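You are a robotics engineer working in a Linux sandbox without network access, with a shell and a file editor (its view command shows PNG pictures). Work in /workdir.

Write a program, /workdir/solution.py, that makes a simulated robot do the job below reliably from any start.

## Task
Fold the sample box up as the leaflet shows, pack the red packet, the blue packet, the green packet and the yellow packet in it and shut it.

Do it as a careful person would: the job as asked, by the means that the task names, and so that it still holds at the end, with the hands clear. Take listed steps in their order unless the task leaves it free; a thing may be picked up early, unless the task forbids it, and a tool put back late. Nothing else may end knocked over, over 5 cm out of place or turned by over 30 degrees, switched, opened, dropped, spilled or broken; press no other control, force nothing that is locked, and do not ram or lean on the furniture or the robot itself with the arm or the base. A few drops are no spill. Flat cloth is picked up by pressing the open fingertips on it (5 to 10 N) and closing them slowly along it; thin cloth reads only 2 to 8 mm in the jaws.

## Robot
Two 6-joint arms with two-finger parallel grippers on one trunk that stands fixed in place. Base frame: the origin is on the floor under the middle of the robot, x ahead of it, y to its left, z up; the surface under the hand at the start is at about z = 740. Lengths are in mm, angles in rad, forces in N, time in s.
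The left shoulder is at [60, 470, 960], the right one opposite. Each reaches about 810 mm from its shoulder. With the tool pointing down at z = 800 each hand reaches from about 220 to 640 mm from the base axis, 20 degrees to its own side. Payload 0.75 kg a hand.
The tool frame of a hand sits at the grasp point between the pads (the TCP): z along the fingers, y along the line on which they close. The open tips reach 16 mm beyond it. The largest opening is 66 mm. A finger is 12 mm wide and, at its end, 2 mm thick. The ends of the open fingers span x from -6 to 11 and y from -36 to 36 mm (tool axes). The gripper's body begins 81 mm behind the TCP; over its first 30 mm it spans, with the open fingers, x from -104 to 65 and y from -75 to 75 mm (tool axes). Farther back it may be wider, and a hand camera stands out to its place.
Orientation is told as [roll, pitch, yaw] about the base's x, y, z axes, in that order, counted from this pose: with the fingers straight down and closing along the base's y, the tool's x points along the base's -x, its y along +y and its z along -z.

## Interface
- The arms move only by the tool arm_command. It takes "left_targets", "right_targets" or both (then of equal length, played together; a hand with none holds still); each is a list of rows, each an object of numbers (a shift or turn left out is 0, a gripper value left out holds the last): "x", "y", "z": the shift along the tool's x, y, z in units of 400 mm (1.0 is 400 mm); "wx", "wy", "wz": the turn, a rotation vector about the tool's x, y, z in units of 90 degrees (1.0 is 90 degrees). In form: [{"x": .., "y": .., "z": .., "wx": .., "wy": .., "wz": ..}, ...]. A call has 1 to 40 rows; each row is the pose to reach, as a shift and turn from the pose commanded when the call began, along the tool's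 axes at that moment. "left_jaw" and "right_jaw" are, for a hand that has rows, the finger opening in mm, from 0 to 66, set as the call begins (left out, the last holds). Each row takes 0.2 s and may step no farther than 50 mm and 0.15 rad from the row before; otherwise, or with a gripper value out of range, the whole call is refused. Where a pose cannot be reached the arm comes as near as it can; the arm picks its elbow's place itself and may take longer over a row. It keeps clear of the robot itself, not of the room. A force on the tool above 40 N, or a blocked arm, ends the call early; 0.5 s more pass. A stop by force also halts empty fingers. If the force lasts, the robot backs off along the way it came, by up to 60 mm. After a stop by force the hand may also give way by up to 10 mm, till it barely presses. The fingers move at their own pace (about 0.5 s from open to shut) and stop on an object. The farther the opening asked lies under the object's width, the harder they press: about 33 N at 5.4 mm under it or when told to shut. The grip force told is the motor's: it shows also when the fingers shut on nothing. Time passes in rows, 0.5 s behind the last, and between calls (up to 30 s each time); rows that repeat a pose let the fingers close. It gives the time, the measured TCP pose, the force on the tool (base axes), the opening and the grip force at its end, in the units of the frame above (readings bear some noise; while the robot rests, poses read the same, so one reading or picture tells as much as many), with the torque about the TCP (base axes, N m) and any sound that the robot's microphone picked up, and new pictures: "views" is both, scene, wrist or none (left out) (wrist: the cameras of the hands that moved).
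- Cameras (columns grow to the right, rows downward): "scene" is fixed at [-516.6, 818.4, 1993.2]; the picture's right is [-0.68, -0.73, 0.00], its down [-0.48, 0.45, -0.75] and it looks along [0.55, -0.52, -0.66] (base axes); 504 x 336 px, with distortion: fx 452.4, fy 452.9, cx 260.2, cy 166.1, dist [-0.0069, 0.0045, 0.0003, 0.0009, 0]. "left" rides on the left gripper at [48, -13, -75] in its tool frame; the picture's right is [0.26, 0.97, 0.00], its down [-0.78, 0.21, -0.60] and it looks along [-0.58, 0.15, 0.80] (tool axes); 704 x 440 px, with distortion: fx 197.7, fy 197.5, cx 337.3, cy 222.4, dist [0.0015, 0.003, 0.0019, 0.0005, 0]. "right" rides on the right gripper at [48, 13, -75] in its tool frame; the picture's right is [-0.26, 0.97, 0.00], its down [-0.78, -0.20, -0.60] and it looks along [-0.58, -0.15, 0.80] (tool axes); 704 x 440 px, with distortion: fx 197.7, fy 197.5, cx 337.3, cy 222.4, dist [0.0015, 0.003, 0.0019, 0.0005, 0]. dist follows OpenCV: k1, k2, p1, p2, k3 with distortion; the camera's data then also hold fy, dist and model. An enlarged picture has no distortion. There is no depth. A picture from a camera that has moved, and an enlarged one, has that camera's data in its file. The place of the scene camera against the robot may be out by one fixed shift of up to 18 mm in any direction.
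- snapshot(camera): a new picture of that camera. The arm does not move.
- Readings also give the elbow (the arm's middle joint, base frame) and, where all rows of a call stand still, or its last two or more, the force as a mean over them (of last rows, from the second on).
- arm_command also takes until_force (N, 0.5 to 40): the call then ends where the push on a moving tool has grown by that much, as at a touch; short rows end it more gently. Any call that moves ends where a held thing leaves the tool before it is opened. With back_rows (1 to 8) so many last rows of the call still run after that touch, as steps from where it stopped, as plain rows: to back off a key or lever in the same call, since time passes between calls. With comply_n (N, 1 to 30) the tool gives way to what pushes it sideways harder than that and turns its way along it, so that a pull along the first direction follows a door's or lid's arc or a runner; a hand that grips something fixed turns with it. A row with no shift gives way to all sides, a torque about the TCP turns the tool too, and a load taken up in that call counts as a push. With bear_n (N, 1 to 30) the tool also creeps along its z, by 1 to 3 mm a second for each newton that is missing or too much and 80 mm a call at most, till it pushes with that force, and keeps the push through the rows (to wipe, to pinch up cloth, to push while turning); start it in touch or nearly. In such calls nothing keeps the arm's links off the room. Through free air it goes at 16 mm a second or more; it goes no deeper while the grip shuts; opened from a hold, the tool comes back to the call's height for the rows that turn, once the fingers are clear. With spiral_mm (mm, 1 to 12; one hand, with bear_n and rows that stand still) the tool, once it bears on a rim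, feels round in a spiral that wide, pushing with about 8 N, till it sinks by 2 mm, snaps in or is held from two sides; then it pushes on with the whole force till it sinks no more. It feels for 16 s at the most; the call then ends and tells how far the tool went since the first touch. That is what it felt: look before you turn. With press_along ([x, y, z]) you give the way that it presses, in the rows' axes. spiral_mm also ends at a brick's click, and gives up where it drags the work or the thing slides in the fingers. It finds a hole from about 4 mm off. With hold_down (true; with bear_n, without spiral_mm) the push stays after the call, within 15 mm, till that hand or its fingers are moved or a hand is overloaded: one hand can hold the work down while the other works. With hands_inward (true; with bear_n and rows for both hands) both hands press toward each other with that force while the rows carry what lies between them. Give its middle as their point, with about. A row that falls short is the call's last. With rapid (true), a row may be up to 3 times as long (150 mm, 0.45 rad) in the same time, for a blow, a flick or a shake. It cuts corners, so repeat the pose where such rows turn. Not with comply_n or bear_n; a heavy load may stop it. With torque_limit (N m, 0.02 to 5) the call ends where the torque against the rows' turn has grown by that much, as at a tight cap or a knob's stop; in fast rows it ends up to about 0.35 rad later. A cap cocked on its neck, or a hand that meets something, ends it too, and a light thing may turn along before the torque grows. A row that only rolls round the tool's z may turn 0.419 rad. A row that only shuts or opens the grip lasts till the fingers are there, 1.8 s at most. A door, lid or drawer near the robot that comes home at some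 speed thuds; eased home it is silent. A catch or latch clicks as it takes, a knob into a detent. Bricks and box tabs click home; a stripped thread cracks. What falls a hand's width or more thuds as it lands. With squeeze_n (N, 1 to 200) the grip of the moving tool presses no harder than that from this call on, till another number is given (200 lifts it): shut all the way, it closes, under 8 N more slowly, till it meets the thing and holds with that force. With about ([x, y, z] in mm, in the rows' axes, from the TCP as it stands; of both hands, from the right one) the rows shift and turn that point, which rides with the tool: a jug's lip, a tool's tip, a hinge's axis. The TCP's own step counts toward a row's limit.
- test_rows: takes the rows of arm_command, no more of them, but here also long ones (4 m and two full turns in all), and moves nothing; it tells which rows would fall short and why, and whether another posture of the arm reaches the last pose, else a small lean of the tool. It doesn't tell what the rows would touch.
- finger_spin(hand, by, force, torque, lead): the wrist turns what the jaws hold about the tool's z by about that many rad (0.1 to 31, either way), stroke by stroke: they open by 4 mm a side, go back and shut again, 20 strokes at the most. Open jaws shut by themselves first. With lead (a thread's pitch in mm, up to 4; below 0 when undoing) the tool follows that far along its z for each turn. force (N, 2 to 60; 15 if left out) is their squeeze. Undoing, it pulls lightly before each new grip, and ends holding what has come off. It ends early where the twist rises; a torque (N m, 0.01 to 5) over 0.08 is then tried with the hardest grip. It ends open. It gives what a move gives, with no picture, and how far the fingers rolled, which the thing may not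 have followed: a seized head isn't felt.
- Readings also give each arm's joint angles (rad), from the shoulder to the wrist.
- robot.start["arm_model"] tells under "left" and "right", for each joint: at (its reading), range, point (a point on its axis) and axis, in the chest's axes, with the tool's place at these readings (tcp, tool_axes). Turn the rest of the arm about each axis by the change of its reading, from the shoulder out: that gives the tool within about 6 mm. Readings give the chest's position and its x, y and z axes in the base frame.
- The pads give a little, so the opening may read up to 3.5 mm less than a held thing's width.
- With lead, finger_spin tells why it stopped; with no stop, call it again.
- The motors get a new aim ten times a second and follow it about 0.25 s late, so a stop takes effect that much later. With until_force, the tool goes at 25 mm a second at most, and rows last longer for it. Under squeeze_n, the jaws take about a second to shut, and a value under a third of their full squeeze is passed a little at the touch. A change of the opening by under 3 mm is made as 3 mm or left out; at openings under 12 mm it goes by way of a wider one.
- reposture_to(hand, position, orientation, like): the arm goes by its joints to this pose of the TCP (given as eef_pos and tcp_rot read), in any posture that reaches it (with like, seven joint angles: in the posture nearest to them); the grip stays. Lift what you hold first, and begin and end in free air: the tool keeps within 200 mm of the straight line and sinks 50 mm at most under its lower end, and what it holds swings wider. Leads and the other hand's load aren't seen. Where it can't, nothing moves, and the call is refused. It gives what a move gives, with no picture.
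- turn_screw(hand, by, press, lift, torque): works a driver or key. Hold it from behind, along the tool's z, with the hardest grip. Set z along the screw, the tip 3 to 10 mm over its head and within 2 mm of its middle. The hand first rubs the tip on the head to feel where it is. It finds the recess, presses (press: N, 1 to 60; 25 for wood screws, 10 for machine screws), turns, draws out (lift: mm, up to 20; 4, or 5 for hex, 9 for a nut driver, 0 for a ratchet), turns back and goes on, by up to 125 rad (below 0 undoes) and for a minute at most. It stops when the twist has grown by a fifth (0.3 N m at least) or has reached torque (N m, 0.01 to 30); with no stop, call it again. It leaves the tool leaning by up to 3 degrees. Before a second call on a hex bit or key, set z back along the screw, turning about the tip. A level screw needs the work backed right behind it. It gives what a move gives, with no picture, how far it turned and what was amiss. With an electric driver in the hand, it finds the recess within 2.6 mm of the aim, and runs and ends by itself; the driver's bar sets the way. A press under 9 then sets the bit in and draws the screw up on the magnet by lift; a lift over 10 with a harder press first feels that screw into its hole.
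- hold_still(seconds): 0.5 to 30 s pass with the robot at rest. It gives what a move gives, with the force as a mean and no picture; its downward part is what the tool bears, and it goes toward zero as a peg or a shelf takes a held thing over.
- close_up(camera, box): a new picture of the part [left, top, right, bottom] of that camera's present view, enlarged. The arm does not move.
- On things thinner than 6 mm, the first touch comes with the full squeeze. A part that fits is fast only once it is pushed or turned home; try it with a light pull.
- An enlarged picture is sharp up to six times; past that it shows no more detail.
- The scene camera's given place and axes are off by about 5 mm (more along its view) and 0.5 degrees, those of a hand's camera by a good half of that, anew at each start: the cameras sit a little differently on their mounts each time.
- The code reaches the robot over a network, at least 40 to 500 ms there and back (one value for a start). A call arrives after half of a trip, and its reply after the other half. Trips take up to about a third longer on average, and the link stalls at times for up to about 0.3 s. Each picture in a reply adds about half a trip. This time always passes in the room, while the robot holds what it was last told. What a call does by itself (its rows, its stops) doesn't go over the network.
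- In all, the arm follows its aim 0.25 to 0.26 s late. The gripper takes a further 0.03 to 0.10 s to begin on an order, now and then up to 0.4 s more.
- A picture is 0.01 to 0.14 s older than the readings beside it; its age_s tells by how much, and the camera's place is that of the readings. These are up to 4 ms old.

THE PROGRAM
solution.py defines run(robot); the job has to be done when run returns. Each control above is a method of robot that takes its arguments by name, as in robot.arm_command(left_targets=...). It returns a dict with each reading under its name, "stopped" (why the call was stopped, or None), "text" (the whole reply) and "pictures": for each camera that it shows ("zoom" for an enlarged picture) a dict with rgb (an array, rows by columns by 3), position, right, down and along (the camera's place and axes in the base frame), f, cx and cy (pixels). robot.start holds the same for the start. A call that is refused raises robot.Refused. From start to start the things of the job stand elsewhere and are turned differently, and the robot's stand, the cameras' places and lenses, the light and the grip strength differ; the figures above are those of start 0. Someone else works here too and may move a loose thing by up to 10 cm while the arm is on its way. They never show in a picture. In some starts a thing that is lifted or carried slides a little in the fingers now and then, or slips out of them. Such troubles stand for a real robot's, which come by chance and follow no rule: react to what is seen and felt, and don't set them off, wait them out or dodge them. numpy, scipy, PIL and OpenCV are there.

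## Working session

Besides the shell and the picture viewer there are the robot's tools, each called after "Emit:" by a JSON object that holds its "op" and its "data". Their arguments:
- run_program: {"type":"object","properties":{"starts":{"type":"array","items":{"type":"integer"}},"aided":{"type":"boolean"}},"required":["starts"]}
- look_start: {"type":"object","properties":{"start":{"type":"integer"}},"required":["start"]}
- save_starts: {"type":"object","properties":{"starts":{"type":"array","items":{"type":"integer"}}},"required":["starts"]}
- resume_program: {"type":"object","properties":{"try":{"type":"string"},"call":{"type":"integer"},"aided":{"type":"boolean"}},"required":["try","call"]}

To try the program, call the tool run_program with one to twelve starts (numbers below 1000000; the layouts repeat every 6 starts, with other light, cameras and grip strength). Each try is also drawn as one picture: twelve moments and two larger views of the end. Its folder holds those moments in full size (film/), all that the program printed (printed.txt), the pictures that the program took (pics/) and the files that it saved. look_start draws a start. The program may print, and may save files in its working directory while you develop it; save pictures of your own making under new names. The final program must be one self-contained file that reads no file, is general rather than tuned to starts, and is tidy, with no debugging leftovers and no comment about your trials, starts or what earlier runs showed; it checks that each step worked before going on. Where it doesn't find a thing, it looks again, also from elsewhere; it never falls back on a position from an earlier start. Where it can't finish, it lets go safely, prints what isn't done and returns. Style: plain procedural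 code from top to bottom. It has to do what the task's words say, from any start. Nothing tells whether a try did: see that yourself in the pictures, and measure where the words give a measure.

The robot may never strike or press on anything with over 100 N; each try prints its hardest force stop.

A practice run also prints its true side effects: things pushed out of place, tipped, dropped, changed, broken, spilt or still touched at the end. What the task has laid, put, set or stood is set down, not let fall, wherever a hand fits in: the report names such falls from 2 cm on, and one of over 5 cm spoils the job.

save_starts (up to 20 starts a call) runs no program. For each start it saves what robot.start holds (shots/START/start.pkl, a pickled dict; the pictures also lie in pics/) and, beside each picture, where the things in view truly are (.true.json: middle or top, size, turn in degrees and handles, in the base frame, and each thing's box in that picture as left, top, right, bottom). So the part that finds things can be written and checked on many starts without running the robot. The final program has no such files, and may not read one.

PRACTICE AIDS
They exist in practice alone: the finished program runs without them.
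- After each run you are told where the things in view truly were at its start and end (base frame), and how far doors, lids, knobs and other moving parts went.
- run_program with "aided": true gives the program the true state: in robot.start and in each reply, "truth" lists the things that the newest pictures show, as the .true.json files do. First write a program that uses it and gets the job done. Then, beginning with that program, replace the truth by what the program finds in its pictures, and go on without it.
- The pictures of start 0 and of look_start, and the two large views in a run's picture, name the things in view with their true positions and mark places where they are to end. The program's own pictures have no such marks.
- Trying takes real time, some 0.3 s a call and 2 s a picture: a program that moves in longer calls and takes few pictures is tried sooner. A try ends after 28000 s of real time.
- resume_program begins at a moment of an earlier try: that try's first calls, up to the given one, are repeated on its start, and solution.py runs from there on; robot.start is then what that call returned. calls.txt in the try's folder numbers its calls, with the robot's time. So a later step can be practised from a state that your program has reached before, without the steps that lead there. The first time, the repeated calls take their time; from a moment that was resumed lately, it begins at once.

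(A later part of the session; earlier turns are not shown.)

```bash
cd /workdir; awk '/near wing 10 ->/{f=1} /STEP 10/{f=0} f' runs/100_start57/out.txt | cut -c1-150; echo; awk '/STEP 13/{f=1} /MISHAP/{f=0} f' runs/100_start54/out.txt | cut -c1-150; echo; awk '/STEP 2 /{f=1} /mishap/{if(f)print; f=0} f' runs/100_start58/out.txt | cut -c1-190; grep -h "checkpoint 02" runs/081_start40/out.txt
```

```text
near wing 10 -> 36
  choose overbend ('left', 246, 0, -1, 34) 1.5
  around  box 477,-4,12 l: e -1,-1,-1 F -2,4,2 w40/0 t1026
  grip  box 478,-5,12 l: e 0,-2,-1 F -3,3,7 w8/22 t1028
  held 147 nw=111 box 484,-2,14 l: e 18,-5,21 F 7,2,26 w9/19 t1043
look err -0.0,-0.0,0.7 nbe-2 fbe+3 top-8 inner+9 fw+2 | 0.0 | nw=70 box 468,-1,15 c406 t1054 r852 cpu19
near wing 36 -> 71

=== STEP 13 shut the box
checkpoint 13 call 592 t1459
  choose brace_front (0, 1) 0.0
 nudged  box 412,-24,15 r: e 0,-2,-1 F -5,-2,2 w24/0 t1466
 lowered  box 412,-23,15 r: e 1,-1,0 F -2,-2,2 w24/0 t1468
 astride  box 411,-18,14 r: e 1,3,2 F 1,1,2 w12/1 t1469
 horn  box 411,-18,14 r: e -2,4,-2 F 3,-1,12 w14/8 t1470
  choose shut (-35, 0, 1) 1.1
 143 back=90 lid=51 box 410,-18,15 z743 tilt1 l: e -2,-3,4 F -2,7,2 w0/26 r: e -2,4,-3 F 4,0,12 w14/9 t1485
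 149 lid=57 fw=87 box 409,-18,15 z742 tilt1 l: e -2,-2,4 F -1,5,2 w0/26 r: e -2,4,-3 F 5,0,12 w14/9 t1486
 155 lid=62 tuck=89 box 409,-18,15 l: e -2,-1,4 F -3,7,4 w0/26 r: e -2,4,-3 F 5,-0,13 w14/10 t1487
 160 lid=67 tuck=96 box 409,-18,15 l: e -2,-2,3 F -3,8,4 w0/26 r: e -3,5,-3 F 5,-0,12 w14/9 t1488
 164 tuck=98 box 409,-18,15 z745 tilt2 l: e -2,-3,12 F -5,12,13 w0/26 r: e -2,3,-3 F 2,-4,14 w14/8 t1490
 166 tuck=100 box 410,-19,14 z748 tilt4 l: e -2,-7,17 F -5,12,16 w0/26 r: e -2,1,-4 F 2,-3,13 w14/8 t1491
 148 back=89 lid=59 tuck=85 box 409,-19,15 z743 tilt1 l: e -4,-2,-0 F 2,-5,-2 w0/26 r: e -3,4,-5 F 3,-1,12 w15/12 t1492
 149  box 409,-19,15 z743 tilt1 l: e -3,-2,2 F -2,7,2 w0/26 r: e -3,4,-5 F 3,-2,11 w15/12 t1494
 155 back=90 lid=62 tuck=91 box 408,-19,14 z743 tilt1 l: e -2,-2,4 F -4,8,2 w0/26 r: e -3,4,-5 F 3,-2,12 w15/11 t1495
 160 lid=68 tuck=98 nw=87 box 408,-19,14 z742 tilt1 l: e -2,-2,2 F -2,7,4 w0/26 r: e -4,4,-5 F 3,-1,12 w15/12 t1496
 164 top=88 inner=91 tuck=100 box 409,-19,14 z746 tilt3 l: e -2,-4,11 F -4,13,13 w0/25 r: e -4,2,-5 F 2,-3,13 w14/10 t1497
 166 top=90 inner=90 tuck=101 box 409,-20,14 z748 tilt5 l: e -2,-6,16 F -4,13,15 w0/26 r: e -3,1,-5 F 2,-5,13 w14/10 t1498
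 168 tuck=102 box 409,-20,14 z750 tilt6 l: e -1,-8,21 F -4,12,17 w0/26 r: e -3,0,-6 F 3,-4,13 w14/9 t1500
 148 back=88 lid=61 tuck=85 box 408,-20,14 z745 tilt2 l: e -3,-2,-1 F 3,-8,-2 w0/26 r: e -4,3,-6 F 4,-1,12 w15/12 t1501

=== STEP 2 lay it within reach
checkpoint 02 call 129 t288
  choose drag_blank ((40, 180), 5) 1.9
  choose drag_blank ((-75, -160), 30) 2.0
STOP stopped in row 9 (left hand): the force on the tool passed its limit at 40 N (the readings are from after the stop); the commanded pose is now the measured one []
MISHAP lay_blank stopped in row 9 (left hand): the force on the tool passed its limit at 40 N (the readings are from after the stop); the commanded pose is now the measured one c138
  mishap  box 392,188,34 l: e 0,0,0 F 1,-5,0 w12/0 r: e 0,0,0 F -5,-2,2 w12/0 t309
checkpoint 02 call 132 t302
```

```bash
cd /workdir && echo "== drags in layout 4"; for d in runs/081_start34 runs/081_start40 runs/085_start46 runs/090_start52 runs/100_start58; do grep -m1 "^dragged" $d/out.txt | cut -c1-130; done; echo "== tuck passage: lid/tuck/Fz at 160,164,166"; for d in runs/08[0-2]* runs/08[89]* runs/090* runs/100*; do awk -v n=$(basename $d) '/^ horn /&&!/out/{printf "\n%s ",n; match($0,/e [-0-9,]+/); printf "%s %s",substr($0,RSTART,RLENGTH),$(NF-1)} /^ 1(55|60|64|66) /{l="-";t="-"; if(match($0,/ lid=[0-9]+/))l=substr($0,RSTART+5,RLENGTH-5); if(match($0,/tuck=[0-9]+/))t=substr($0,RSTART+5,RLENGTH-5); match($0,/F [-0-9,]+/); split(substr($0,RSTART+2,RLENGTH-2),f,","); if(c++<4) printf " | %s/%s/%s",l,t,f[3]} /^ horn /{c=0}' $d/out.txt; done; echo; echo "== flat grips"; grep -h -A2 -E "choose overbend .*, (0|10|20|27|34)\)" runs/090*/out.txt runs/100*/out.txt | awk '/choose/{s=$(NF-1)} /grip/{match($0,/w[0-9]+\//); printf "%s%s ",s,substr($0,RSTART,RLENGTH-1)}'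 | tr ' ' '\n' | sort | uniq -c | tr '\n' ' '
```

```text
== drags in layout 4
dragged  box 417,130,25 l: e -0,5,-1 F -1,13,19 w12/0 r: e -2,-11,-1 F 6,3,9 w12/0 t313
dragged  box 422,128,24 l: e 2,4,-0 F -2,12,17 w12/0 r: e -1,-11,-1 F 5,4,10 w12/0 t364
dragged  box 424,128,24 l: e 1,4,-1 F -1,12,18 w12/1 r: e -3,-12,-2 F 5,4,9 w12/0 t366
dragged  box 423,132,25 l: e 3,5,-1 F -2,14,23 w12/0 r: e -2,-10,-1 F 6,3,10 w12/0 t317
dragged  box 417,127,24 l: e -1,4,-1 F -3,14,19 w12/1 r: e -1,-10,-1 F 5,3,10 w12/0 t349
== tuck passage: lid/tuck/Fz at 160,164,166

080_start31 e -0,0,-1 w13/2 | 64/89/4 | 70/94/3 | 74/97/6 | -/-/11
080_start32 e -2,2,-2 w13/2 | 66/96/3 | 67/99/12 | 68/102/16 | 66/97/2
080_start33 e -1,0,-1 w13/3 | 64/94/3 | 69/99/4 | 74/101/4 | 77/102/3
081_start34 e -4,7,-7 w13/5 | 64/95/4 | 69/100/3 | 74/102/4 | 77/103/3
081_start35 e -5,4,-7 w13/5 | 64/96/4 | 69/100/4 | 74/102/4 | 76/103/2
081_start36 e -2,1,-3 w13/2 | 63/94/3 | 68/99/4 | 73/102/4 | 75/103/5
081_start38 e -3,2,-7 w13/4 | 62/94/4 | 67/99/4 | -/101/13 | -/103/16
081_start40 e -6,5,-7 w14/3 | 64/96/3 | 69/100/4 | 74/103/4 | 77/104/2
081_start41 e -5,3,-7 w13/4 | 64/95/4 | 69/100/4 | 74/102/4 | 77/103/4
082_start42 e -1,1,-2 w13/3 | 64/88/4 | 69/93/4 | 73/96/6 | 74/-/9
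082_start42 e -1,1,-3 w13/2 | 68/-/3 | 70/93/3 | 74/95/7 | -/-/13
082_start42 e -1,0,-2 w12/2 | 67/-/2 | 71/93/4 | 74/95/7 | -/-/12
082_start42 e -1,1,-2 w12/2 | 68/-/2 | 70/93/2 | 74/96/6 | -/-/11
082_start43 e -1,0,-2 w13/2 | 66/91/4 | 71/95/4 | 74/97/8 | -/-/12
082_start43 e -1,0,-3 w13/2 | 66/89/3 | 70/94/4 | 74/97/7 | -/-/12
082_start45 e -5,1,-8 w13/6 | 65/96/3 | 70/100/4 | 75/102/4 | 79/103/2
088_start46 e -1,5,-2 w14/8 | 64/92/3 | 67/97/8 | 74/102/4 | 77/103/3
089_start42 e -2,4,-2 w14/9 | 63/90/3 | 69/97/5 | 74/101/5 | 76/103/3
090_start48 e -1,5,-3 w14/9 | 63/93/3 | 69/99/4 | 74/102/3 | 77/104/3
090_start50 e -1,4,-3 w14/8 | 63/90/3 | 68/97/5 | 73/101/4 | 75/103/5
090_start51 e -2,5,-0 w13/10 | 63/90/3 | 69/97/5 | 73/101/4 | 75/102/6
090_start52 e -2,6,-2 w13/12 | 64/92/3 | 67/96/8 | -/99/17 | 64/94/2
090_start53 e -2,6,-3 w14/11 | 64/92/4 | 70/98/5 | 74/101/5 | 78/103/4
100_start54 e -2,4,-2 w14/8 | 62/89/4 | 67/96/4 | -/98/13 | -/100/16
100_start54 e -2,3,-2 w14/6 | 58/79/13 | 68/94/3 | 72/99/5 | 75/100/4
100_start55 e -2,4,-3 w14/10 | 64/92/3 | 70/99/3 | 74/102/4 | 78/103/4
100_start56 e -1,4,-2 w14/8 | 64/91/2 | 69/97/5 | 74/101/4 | 77/102/3
100_start57 e -1,4,-2 w13/9 | 63/98/4 | 69/102/4 | 74/104/5 | 76/-/6
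100_start57 e -2,4,-3 w13/10 | 67/91/2 | -/96/8 | 67/99/16 | -/100/19
100_start57 e -1,4,-2 w13/8 | 68/89/2 | 73/94/4 | 78/97/7 | 81/-/3
100_start57 e -2,4,-3 w13/9 | 68/90/1 | 73/95/5 | 77/98/6 | 82/-/4
100_start58 e -2,5,-2 w14/9 | 64/91/4 | 68/97/5 | 73/101/4 | 75/103/5
100_start59 e -2,4,-3 w14/9 | 65/94/3 | 70/99/4 | 75/102/5 | 78/103/3
== flat grips
     13 0)w2      22 10)w2       5 20)w2       1 20)w5       1 27)w10       1 27)w6       2 27)w7       1 27)w8       1 27)w9       5 34)w10       2 34)w11       2 34)w8       3 34)w9 
```

```bash
cd /workdir && ls dev && wc -l dev/s*.py solution.py
```

```text
__pycache__
ak.py
an1.py
an2.py
an3.py
an4.py
an5.py
an6.py
build.py
ctl.py
dw.py
e1.py
e2.py
e3.py
ed.py
ev.py
final.py
fits.pkl
fl.sh
kin.py
kv.py
lib0.py
m.png
m2.png
mont.py
montage.py
o.sh
off.py
ops.py
p1.py
p2.py
p3.py
prs.py
rect.npy
rect.py
s1.py
s2.py
s3.py
s4.py
s5.py
t1.py
top.py
top6.py
vis.py
w.py
x1.py
x2.py
   359 dev/s1.py
   478 dev/s2.py
   308 dev/s3.py
   300 dev/s4.py
   356 dev/s5.py
  1878 solution.py
  3679 total
```

```bash
cd /workdir && cat dev/s3.py
```

```text
# ---------------------------------------------------------------- planning

def hand_parts(jaw):
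    """Boxes round the gripper's body, its camera and its finger carriers, in the fingertips' frame."""
    body, carriers = 52 + 0.35 * jaw, jaw / 2 + 34
    return np.array([[[-104, -body, -230], [65, body, -97]], [[22, -36, -115], [72, 36, -76]],
                     [[-16, -carriers, -97], [16, carriers, -60]]])


def hand_points(p, jaw):
    grid = np.array(list(itertools.product(np.linspace(0, 1, 5), np.linspace(0, 1, 4), np.linspace(0, 1, 3))))
    fingers = [(3, s * jaw / 2, -d) for s in (-1, 1) for d in (0, 30)]
    return moved(p, np.vstack([low + grid * (high - low) for low, high in hand_parts(jaw)] + [fingers]))


BODY = np.array(list(itertools.product((-104, 65), (-1, 1), (-97, -127))) + [(0, 0, -216)])


def strain(h, p, jaw):
    """How near a pose is to the limits of the arm, to the table and to the robot's platform."""
    q, body = joints_for(h, p), moved(p, BODY * (1, 52 + 0.35 * jaw, 1))
    if q is None:
        return np.inf
    spare, ahead = np.minimum(q - LOWEST, HIGHEST - q).min(), body[body[:, 2] < 860, 0].min(initial=999)
    if q[2] < 0.55 or q[4] < 0.22 or abs(q[3]) > 2.4 or spare < 0.06 or body[:, 2].min() < TABLE + 8 or ahead < 178:
        return np.inf
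    return np.maximum([3 - 3 * q[2], 2.5 - 5 * q[4], 1 - 5 * spare, abs(q[3]) - 1.5, (200 - ahead) / 30], 0).sum()


def risk(h, poses, jaw, points=np.zeros((0, 3))):
    """The worst strain, or nearness to the given points, over some poses."""
    worst, parts = 0, hand_parts(jaw)
    for p in poses:
        worst = max(worst, strain(h, p, jaw))
        if worst == np.inf:
            break
        local = moved(inv(p), points)
        gap = np.maximum(parts[:, :1] - local, local - parts[:, 1:]).max(-1).min(initial=99)
        worst = max(worst, (max(0, 22 - gap) / 10) ** 2)
    return worst


def choose(cost, *options):
    """The cheapest combination of options."""
    best = min(itertools.product(*options), key=lambda o: cost(*o))
    log("  choose", cost.__qualname__.split(".")[0], best, round(cost(*best), 1))  #dev
    if cost(*best) > 12:
        raise RuntimeError("there is no room for the hand")
    return best


def towards(goal, count):
    """Motions that take the box from its place to another one."""
    here = box["place"]
    return [box_frame(here + (goal - here) * part) @ inv(box_frame()) for part in np.linspace(0, 1, count)]


def distance_to(goal):
    return norm((goal - box["place"]) * (1, 1, 200))


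def set_down(h, target, jaw):
    travel(h, shift(z=25) @ target, jaw)
    go(h, shift(z=6) @ target, step=10, free=True)
    go(h, target, step=3)


# ---------------------------------------------------------------- moving the box

def drag_blank(goal):
    """Slides the flat blank to a place with the fingertips of both hands."""
    spots = {"left": ((-40, 220), (-70, 170), (40, 180)), "right": ((-40, -107), (-75, -160), (40, -107))}
    force = 15

    def stance(h, spot, lean):
        away = outward(h, in_box(*spot))
        return tool(in_box(*spot), between(DOWN, away, lean), np.cross(away, DOWN)) @ shift(-9)

    for _ in range(4):
        if distance_to(goal) < 14:
            return
        paths = {}
        for h in HANDS:
            start = stance(h, *choose(lambda spot, lean: lean / 30 + spots[h].index(spot) / 4 + risk(
                h, [m @ stance(h, spot, lean) for m in towards(goal, 3)], 12), spots[h], range(5, 46, 5)))
            paths[h] = [m @ start for m in towards(goal, int(distance_to(goal) / 10) + 3)]
            set_down(h, start, 12)
            press(h, force * DOWN)
        headings = {h: np.diff([p[:3, 3] for p in paths[h]], axis=0) for h in HANDS}
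        go_together({h: paths[h][1:] for h in HANDS},
                    {h: [force * (DOWN + 0.4 * d / norm(d)) for d in headings[h]] for h in HANDS}, rest=1)
        state("dragged")  #dev
        box["place"] = goal
        go_together({h: [tip(h)] for h in HANDS}, {h: [6 * DOWN] for h in HANDS})
        for h in HANDS:
            lift_off(h)
        look()
    raise RuntimeError("the blank would not slide to the working place")


def lay_blank(goal):
    far = distance_to(goal) > 140
    drag_blank(goal)
    if far:
        calibrate()
        D.pop("off", None)  #dev
        look()


def across(name, along, lean, flip):
    """Tool poses round a crease: by the angle of the fingers, their distance from it and an outward offset."""
    point, axis, out, up = crease(name, along)

    def at(angle, reach, offset=0):
        radial, normal = between(out, up, angle), between(out, up, angle - 90)
        return tool(point + radial * reach + normal * offset, between(-radial, axis, lean), flip * normal) @ shift(-3)

    return at


def follow_pinch(h, name):
    """A pinched flap lies between the fingers, so they tell how far the box has shifted."""
    point, _, out, _ = crease(name)
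    p = tip(h)
    box["place"] = box["place"] + np.r_[out[:2] * (p[:3, 1] @ (p[:3, 3] - point)) / (p[:3, 1] @ out), 0]


def take_wall(h, grip, squeeze=20):
    travel(h, grip @ shift(z=-50), jaw=36)
    go(h, grip, step=12, free=True)
    set_jaw(h, 0, squeeze_n=squeeze)
    state("  wall", h)  #dev
    if not 0.3 < width(h) < 8:
        raise RuntimeError("the fingers missed the wall")


def leave_wall(h):
    set_jaw(h, 36)
    go(h, aim(h) @ shift(z=-50), push=np.zeros(3), step=15, free=True)


def carry(goal):
    """Slides the box to a place, by its near wall once that stands."""
    name = "near side"
    if box["angle"].get(name, 0) < 60:
        return drag_blank(goal)
    for _ in range(3):
        if distance_to(goal) < 14:
            return
        angle, around = min(box["angle"][name], 87.5), obstacles([name])

        def cost(h, along, lean, flip):
            p = across(name, along, lean, flip)(angle, 25)
            return abs(lean) / 20 + abs(along) / 100 + max(
                risk(h, [p, p @ shift(z=-45)], 36, around), risk(h, [m @ p for m in towards(goal, 3)], 36))

        h, *style = choose(cost, HANDS, (0, -35, 35), (0, -10, 10, -20, 20), (1, -1))
        take_wall(h, across(name, *style)(angle, 25))
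        follow_pinch(h, name)
        go(h, [m @ aim(h) for m in towards(goal, int(distance_to(goal) / 12) + 2)[1:]], rest=1)
        box["place"] = goal
        leave_wall(h)
        look()
    raise RuntimeError("the box would not slide to the working place")


# ---------------------------------------------------------------- folding flaps that lie flat

FLAPS = {"side": (50.0, (-55, -25, 0, 25, 55)), "wing": (42.0, (198, 222, 246)), "tuck": (41.5, (-60, -30, 0, 30, 60))}


def prise_up(name, squeeze):
    """Presses one fingertip beside the crease and tips the hand over it, so the other lifts the flap's edge."""
    length, places = FLAPS[name[-4:]]
    angle, around = rad(box["angle"].get(name, 0)), obstacles(with_children(name))

    def arc(along, flip, jaw):
        at = across(name, along, 0, flip)
        foot = np.sqrt(min(jaw, 63) ** 2 - (length * np.sin(angle)) ** 2) - length * np.cos(angle)
        return lambda a: at(90 + a, between(HALF, foot, a) + 1, jaw / 2 + 0.3 + between(-foot, HALF, a))

    h, along, flip, top = choose(lambda h, along, flip, top: (54 - top) / 12 + risk(
        h, [arc(along, flip, 66)(a) for a in (0, top / 2, top)], 60, around), HANDS, places, (1, -1), (54, 48, 42))

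    def outer_height():
        return moved(tip(h), (3.3, flip * width(h) / 2, 1))[2]

    # The edge slips off unless the outer fingertip takes it right down at the table, so it feels for that first.
    set_down(h, shift(z=3) @ arc(along, flip, 66)(-5), 66)
    press(h, 12 * DOWN)
    table, tilt = outer_height(), -1.7
    go(h, arc(along, flip, 66)(tilt), push=32 * DOWN, rate=0.03, rest=1)
    set_jaw(h, 44, squeeze_n=5)
    state("  squeeze", h)  #dev
    span = width(h)
    for _ in range(4):
        gap = outer_height() - table
        log(f"  gap {gap:.2f} tilt {tilt:.2f} w {width(h):.1f}")  #dev
        if gap < 0.3 or width(h) < span - 2.5:
            break
        tilt -= min(gap, 1)
        go(h, arc(along, flip, max(span, length))(tilt), rest=2)
    at = arc(along, flip, max(width(h), length))
    go(h, at(0), rate=0.04)
    # Friction alone holds the edge until the crease yields: that takes a firm squeeze and slow steps.
    for a in (2, 5, 8, 11, 14):
        go(h, at(a), rate=0.01, squeeze_n=squeeze)
        if a in (2, 8, 14): state(f"  N{squeeze} a{a}", h)  #dev
    go(h, [at(a) for a in np.arange(16, top + 1, 2)], squeeze_n=9)
    state("  top", h)  #dev
    if link["reply"][h + "_grip_force"] > 3:
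        wait(6)
    go(h, [at(a) for a in np.linspace(top, top - 15, 4)], push=12 * DOWN)
    set_jaw(h, 66)
    go(h, shift(z=40) @ at(top - 15), push=np.zeros(3), step=12)


def overbend(name, wanted, place):
    """Takes a raised flap between the fingers and bends it far past upright, as card springs back.

    Returns how far it was bent: 0 when the flap lies too low to be taken.
    """
    length, places = FLAPS[name[-4:]]
    angle, around = box["angle"][name], obstacles(with_children(name))

    def grip(steeper):
        """Distance from the crease, offset and opening for fingers that stand steeper than the flap."""
        d, plane = rad(steeper), rad(angle + steeper)
        edge = length * np.sin(d) + HALF * np.cos(d)
        reach = max(18 * np.cos(d), (HALF + (edge + 8) * np.cos(plane)) / np.sin(plane),
                    (16 + 0.75 * edge / np.tan(plane)) * (steeper < 40))
        face = reach * np.tan(d) - HALF / np.cos(d)
        return reach, (edge + face) / 2, abs(edge - face)

    def plan(h, along, lean, flip, steeper):
        flat, plane = steeper < 40, angle + steeper
        if plane < 55 or flat and angle < 34:
            return np.inf, angle
        reach, offset, jaw = grip(steeper)
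        at, (point, axis, _, _) = across(name, along, lean, flip), crease(name)
        worst = risk(h, [at(plane, reach, offset), shift(z=20) @ at(plane, reach + 45, offset)], 66, around)
        held, start = (at(plane, 22), plane) if flat else (at(plane, reach, offset), angle)
        end, slide = start, towards(place, 2)[flat]
        while end < wanted and worst < np.inf:
            p = slide @ turn(axis, min(end + 8, wanted) - start, point) @ held
            further = risk(h, [p], 3 if flat else jaw, moved(slide, around))
            if further > 4:
                break
            end, worst = min(end + 8, wanted), max(worst, further)
        return worst + (wanted - end) / (5 if flat else 12) + abs(lean) / 40 + steeper / 30, end

    options = HANDS, places[::2], (0, -12, 12), (1, -1), (0, 10, 20, 27, 34, 44, 50)
    if angle < 23 or angle < 32 and all(plan(*o)[0] > 12 for o in itertools.product(*options)):
        return 0
    style = choose(lambda *o: plan(*o)[0], *options)
    h, steeper, end = style[0], style[-1], plan(*style)[1]
    flat, plane, at = steeper < 40, angle + steeper, across(name, *style[1:4])
    reach, offset, jaw = grip(steeper)
    wide = 0 if flat else 6
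    travel(h, shift(z=20) @ at(plane, reach + 45, offset + wide), jaw + 29)
    go(h, at(plane, reach + 30, offset + wide), step=15, free=True)
    if not flat:
        go(h, at(plane, reach + 3, offset + wide), step=8)
        set_jaw(h, jaw + 14)
    go(h, at(plane, reach, offset), step=7)
    state("  around", h)  #dev
    set_jaw(h, 0 if flat else jaw - 12, squeeze_n=20 if flat else 12)
    state("  grip", h)  #dev
    held, start = aim(h), angle
    if flat:
        follow_pinch(h, name)
        point, axis, _, _ = crease(name)
        start = np.clip(90, plane, end)
        upright = turn(axis, start - plane, point) @ tip(h)
        go(h, [turn(axis, (start - plane) / 2, point) @ tip(h)]
           + [m @ upright for m in towards(place, int(distance_to(place) / 10) + 2)], push=2 * DOWN)
        held, box["place"] = aim(h), place
    point, axis, _, _ = crease(name)

    def swing(a, b):
        return [turn(axis, x - start, point) @ held for x in np.linspace(a, b, int(abs(b - a) / 5) + 2)[1:]]

    go(h, swing(start, end), push=2 * DOWN)
    wait(10 if end > 120 else 4)
    state(f"  held {end:.0f}", h)  #dev
    back = swing(end, max(0.6 * end + 2, 60 if flat else start))
    go(h, list(itertools.takewhile(lambda p: strain(h, p, 30) < np.inf, back)) or back[:1], rest=1)
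    set_jaw(h, width(h) + 26)
    go(h, shift(z=10) @ aim(h) @ shift(z=-45), push=np.zeros(3), step=12)
    return end


def stand_up(name, wanted, place):
    """Folds a side, a wing or the tuck until it stands nearly upright by itself."""
    squeezes = itertools.cycle((15, 13, 17))
    for _ in range(12):
        before = box["angle"].setdefault(name, 0)
        bent = overbend(name, wanted, place)
        if not bent:
            if distance_to(place) > 25:
                carry(place)
            prise_up(name, next(squeezes))
        look(name)
        log(name, f"{before:.0f} -> {box['angle'][name]:.0f}")  #dev
        if box["angle"][name] > 70 and (bent > wanted - 5 or before > 70):
            return
    raise RuntimeError(f"the {name} would not stand up")
```

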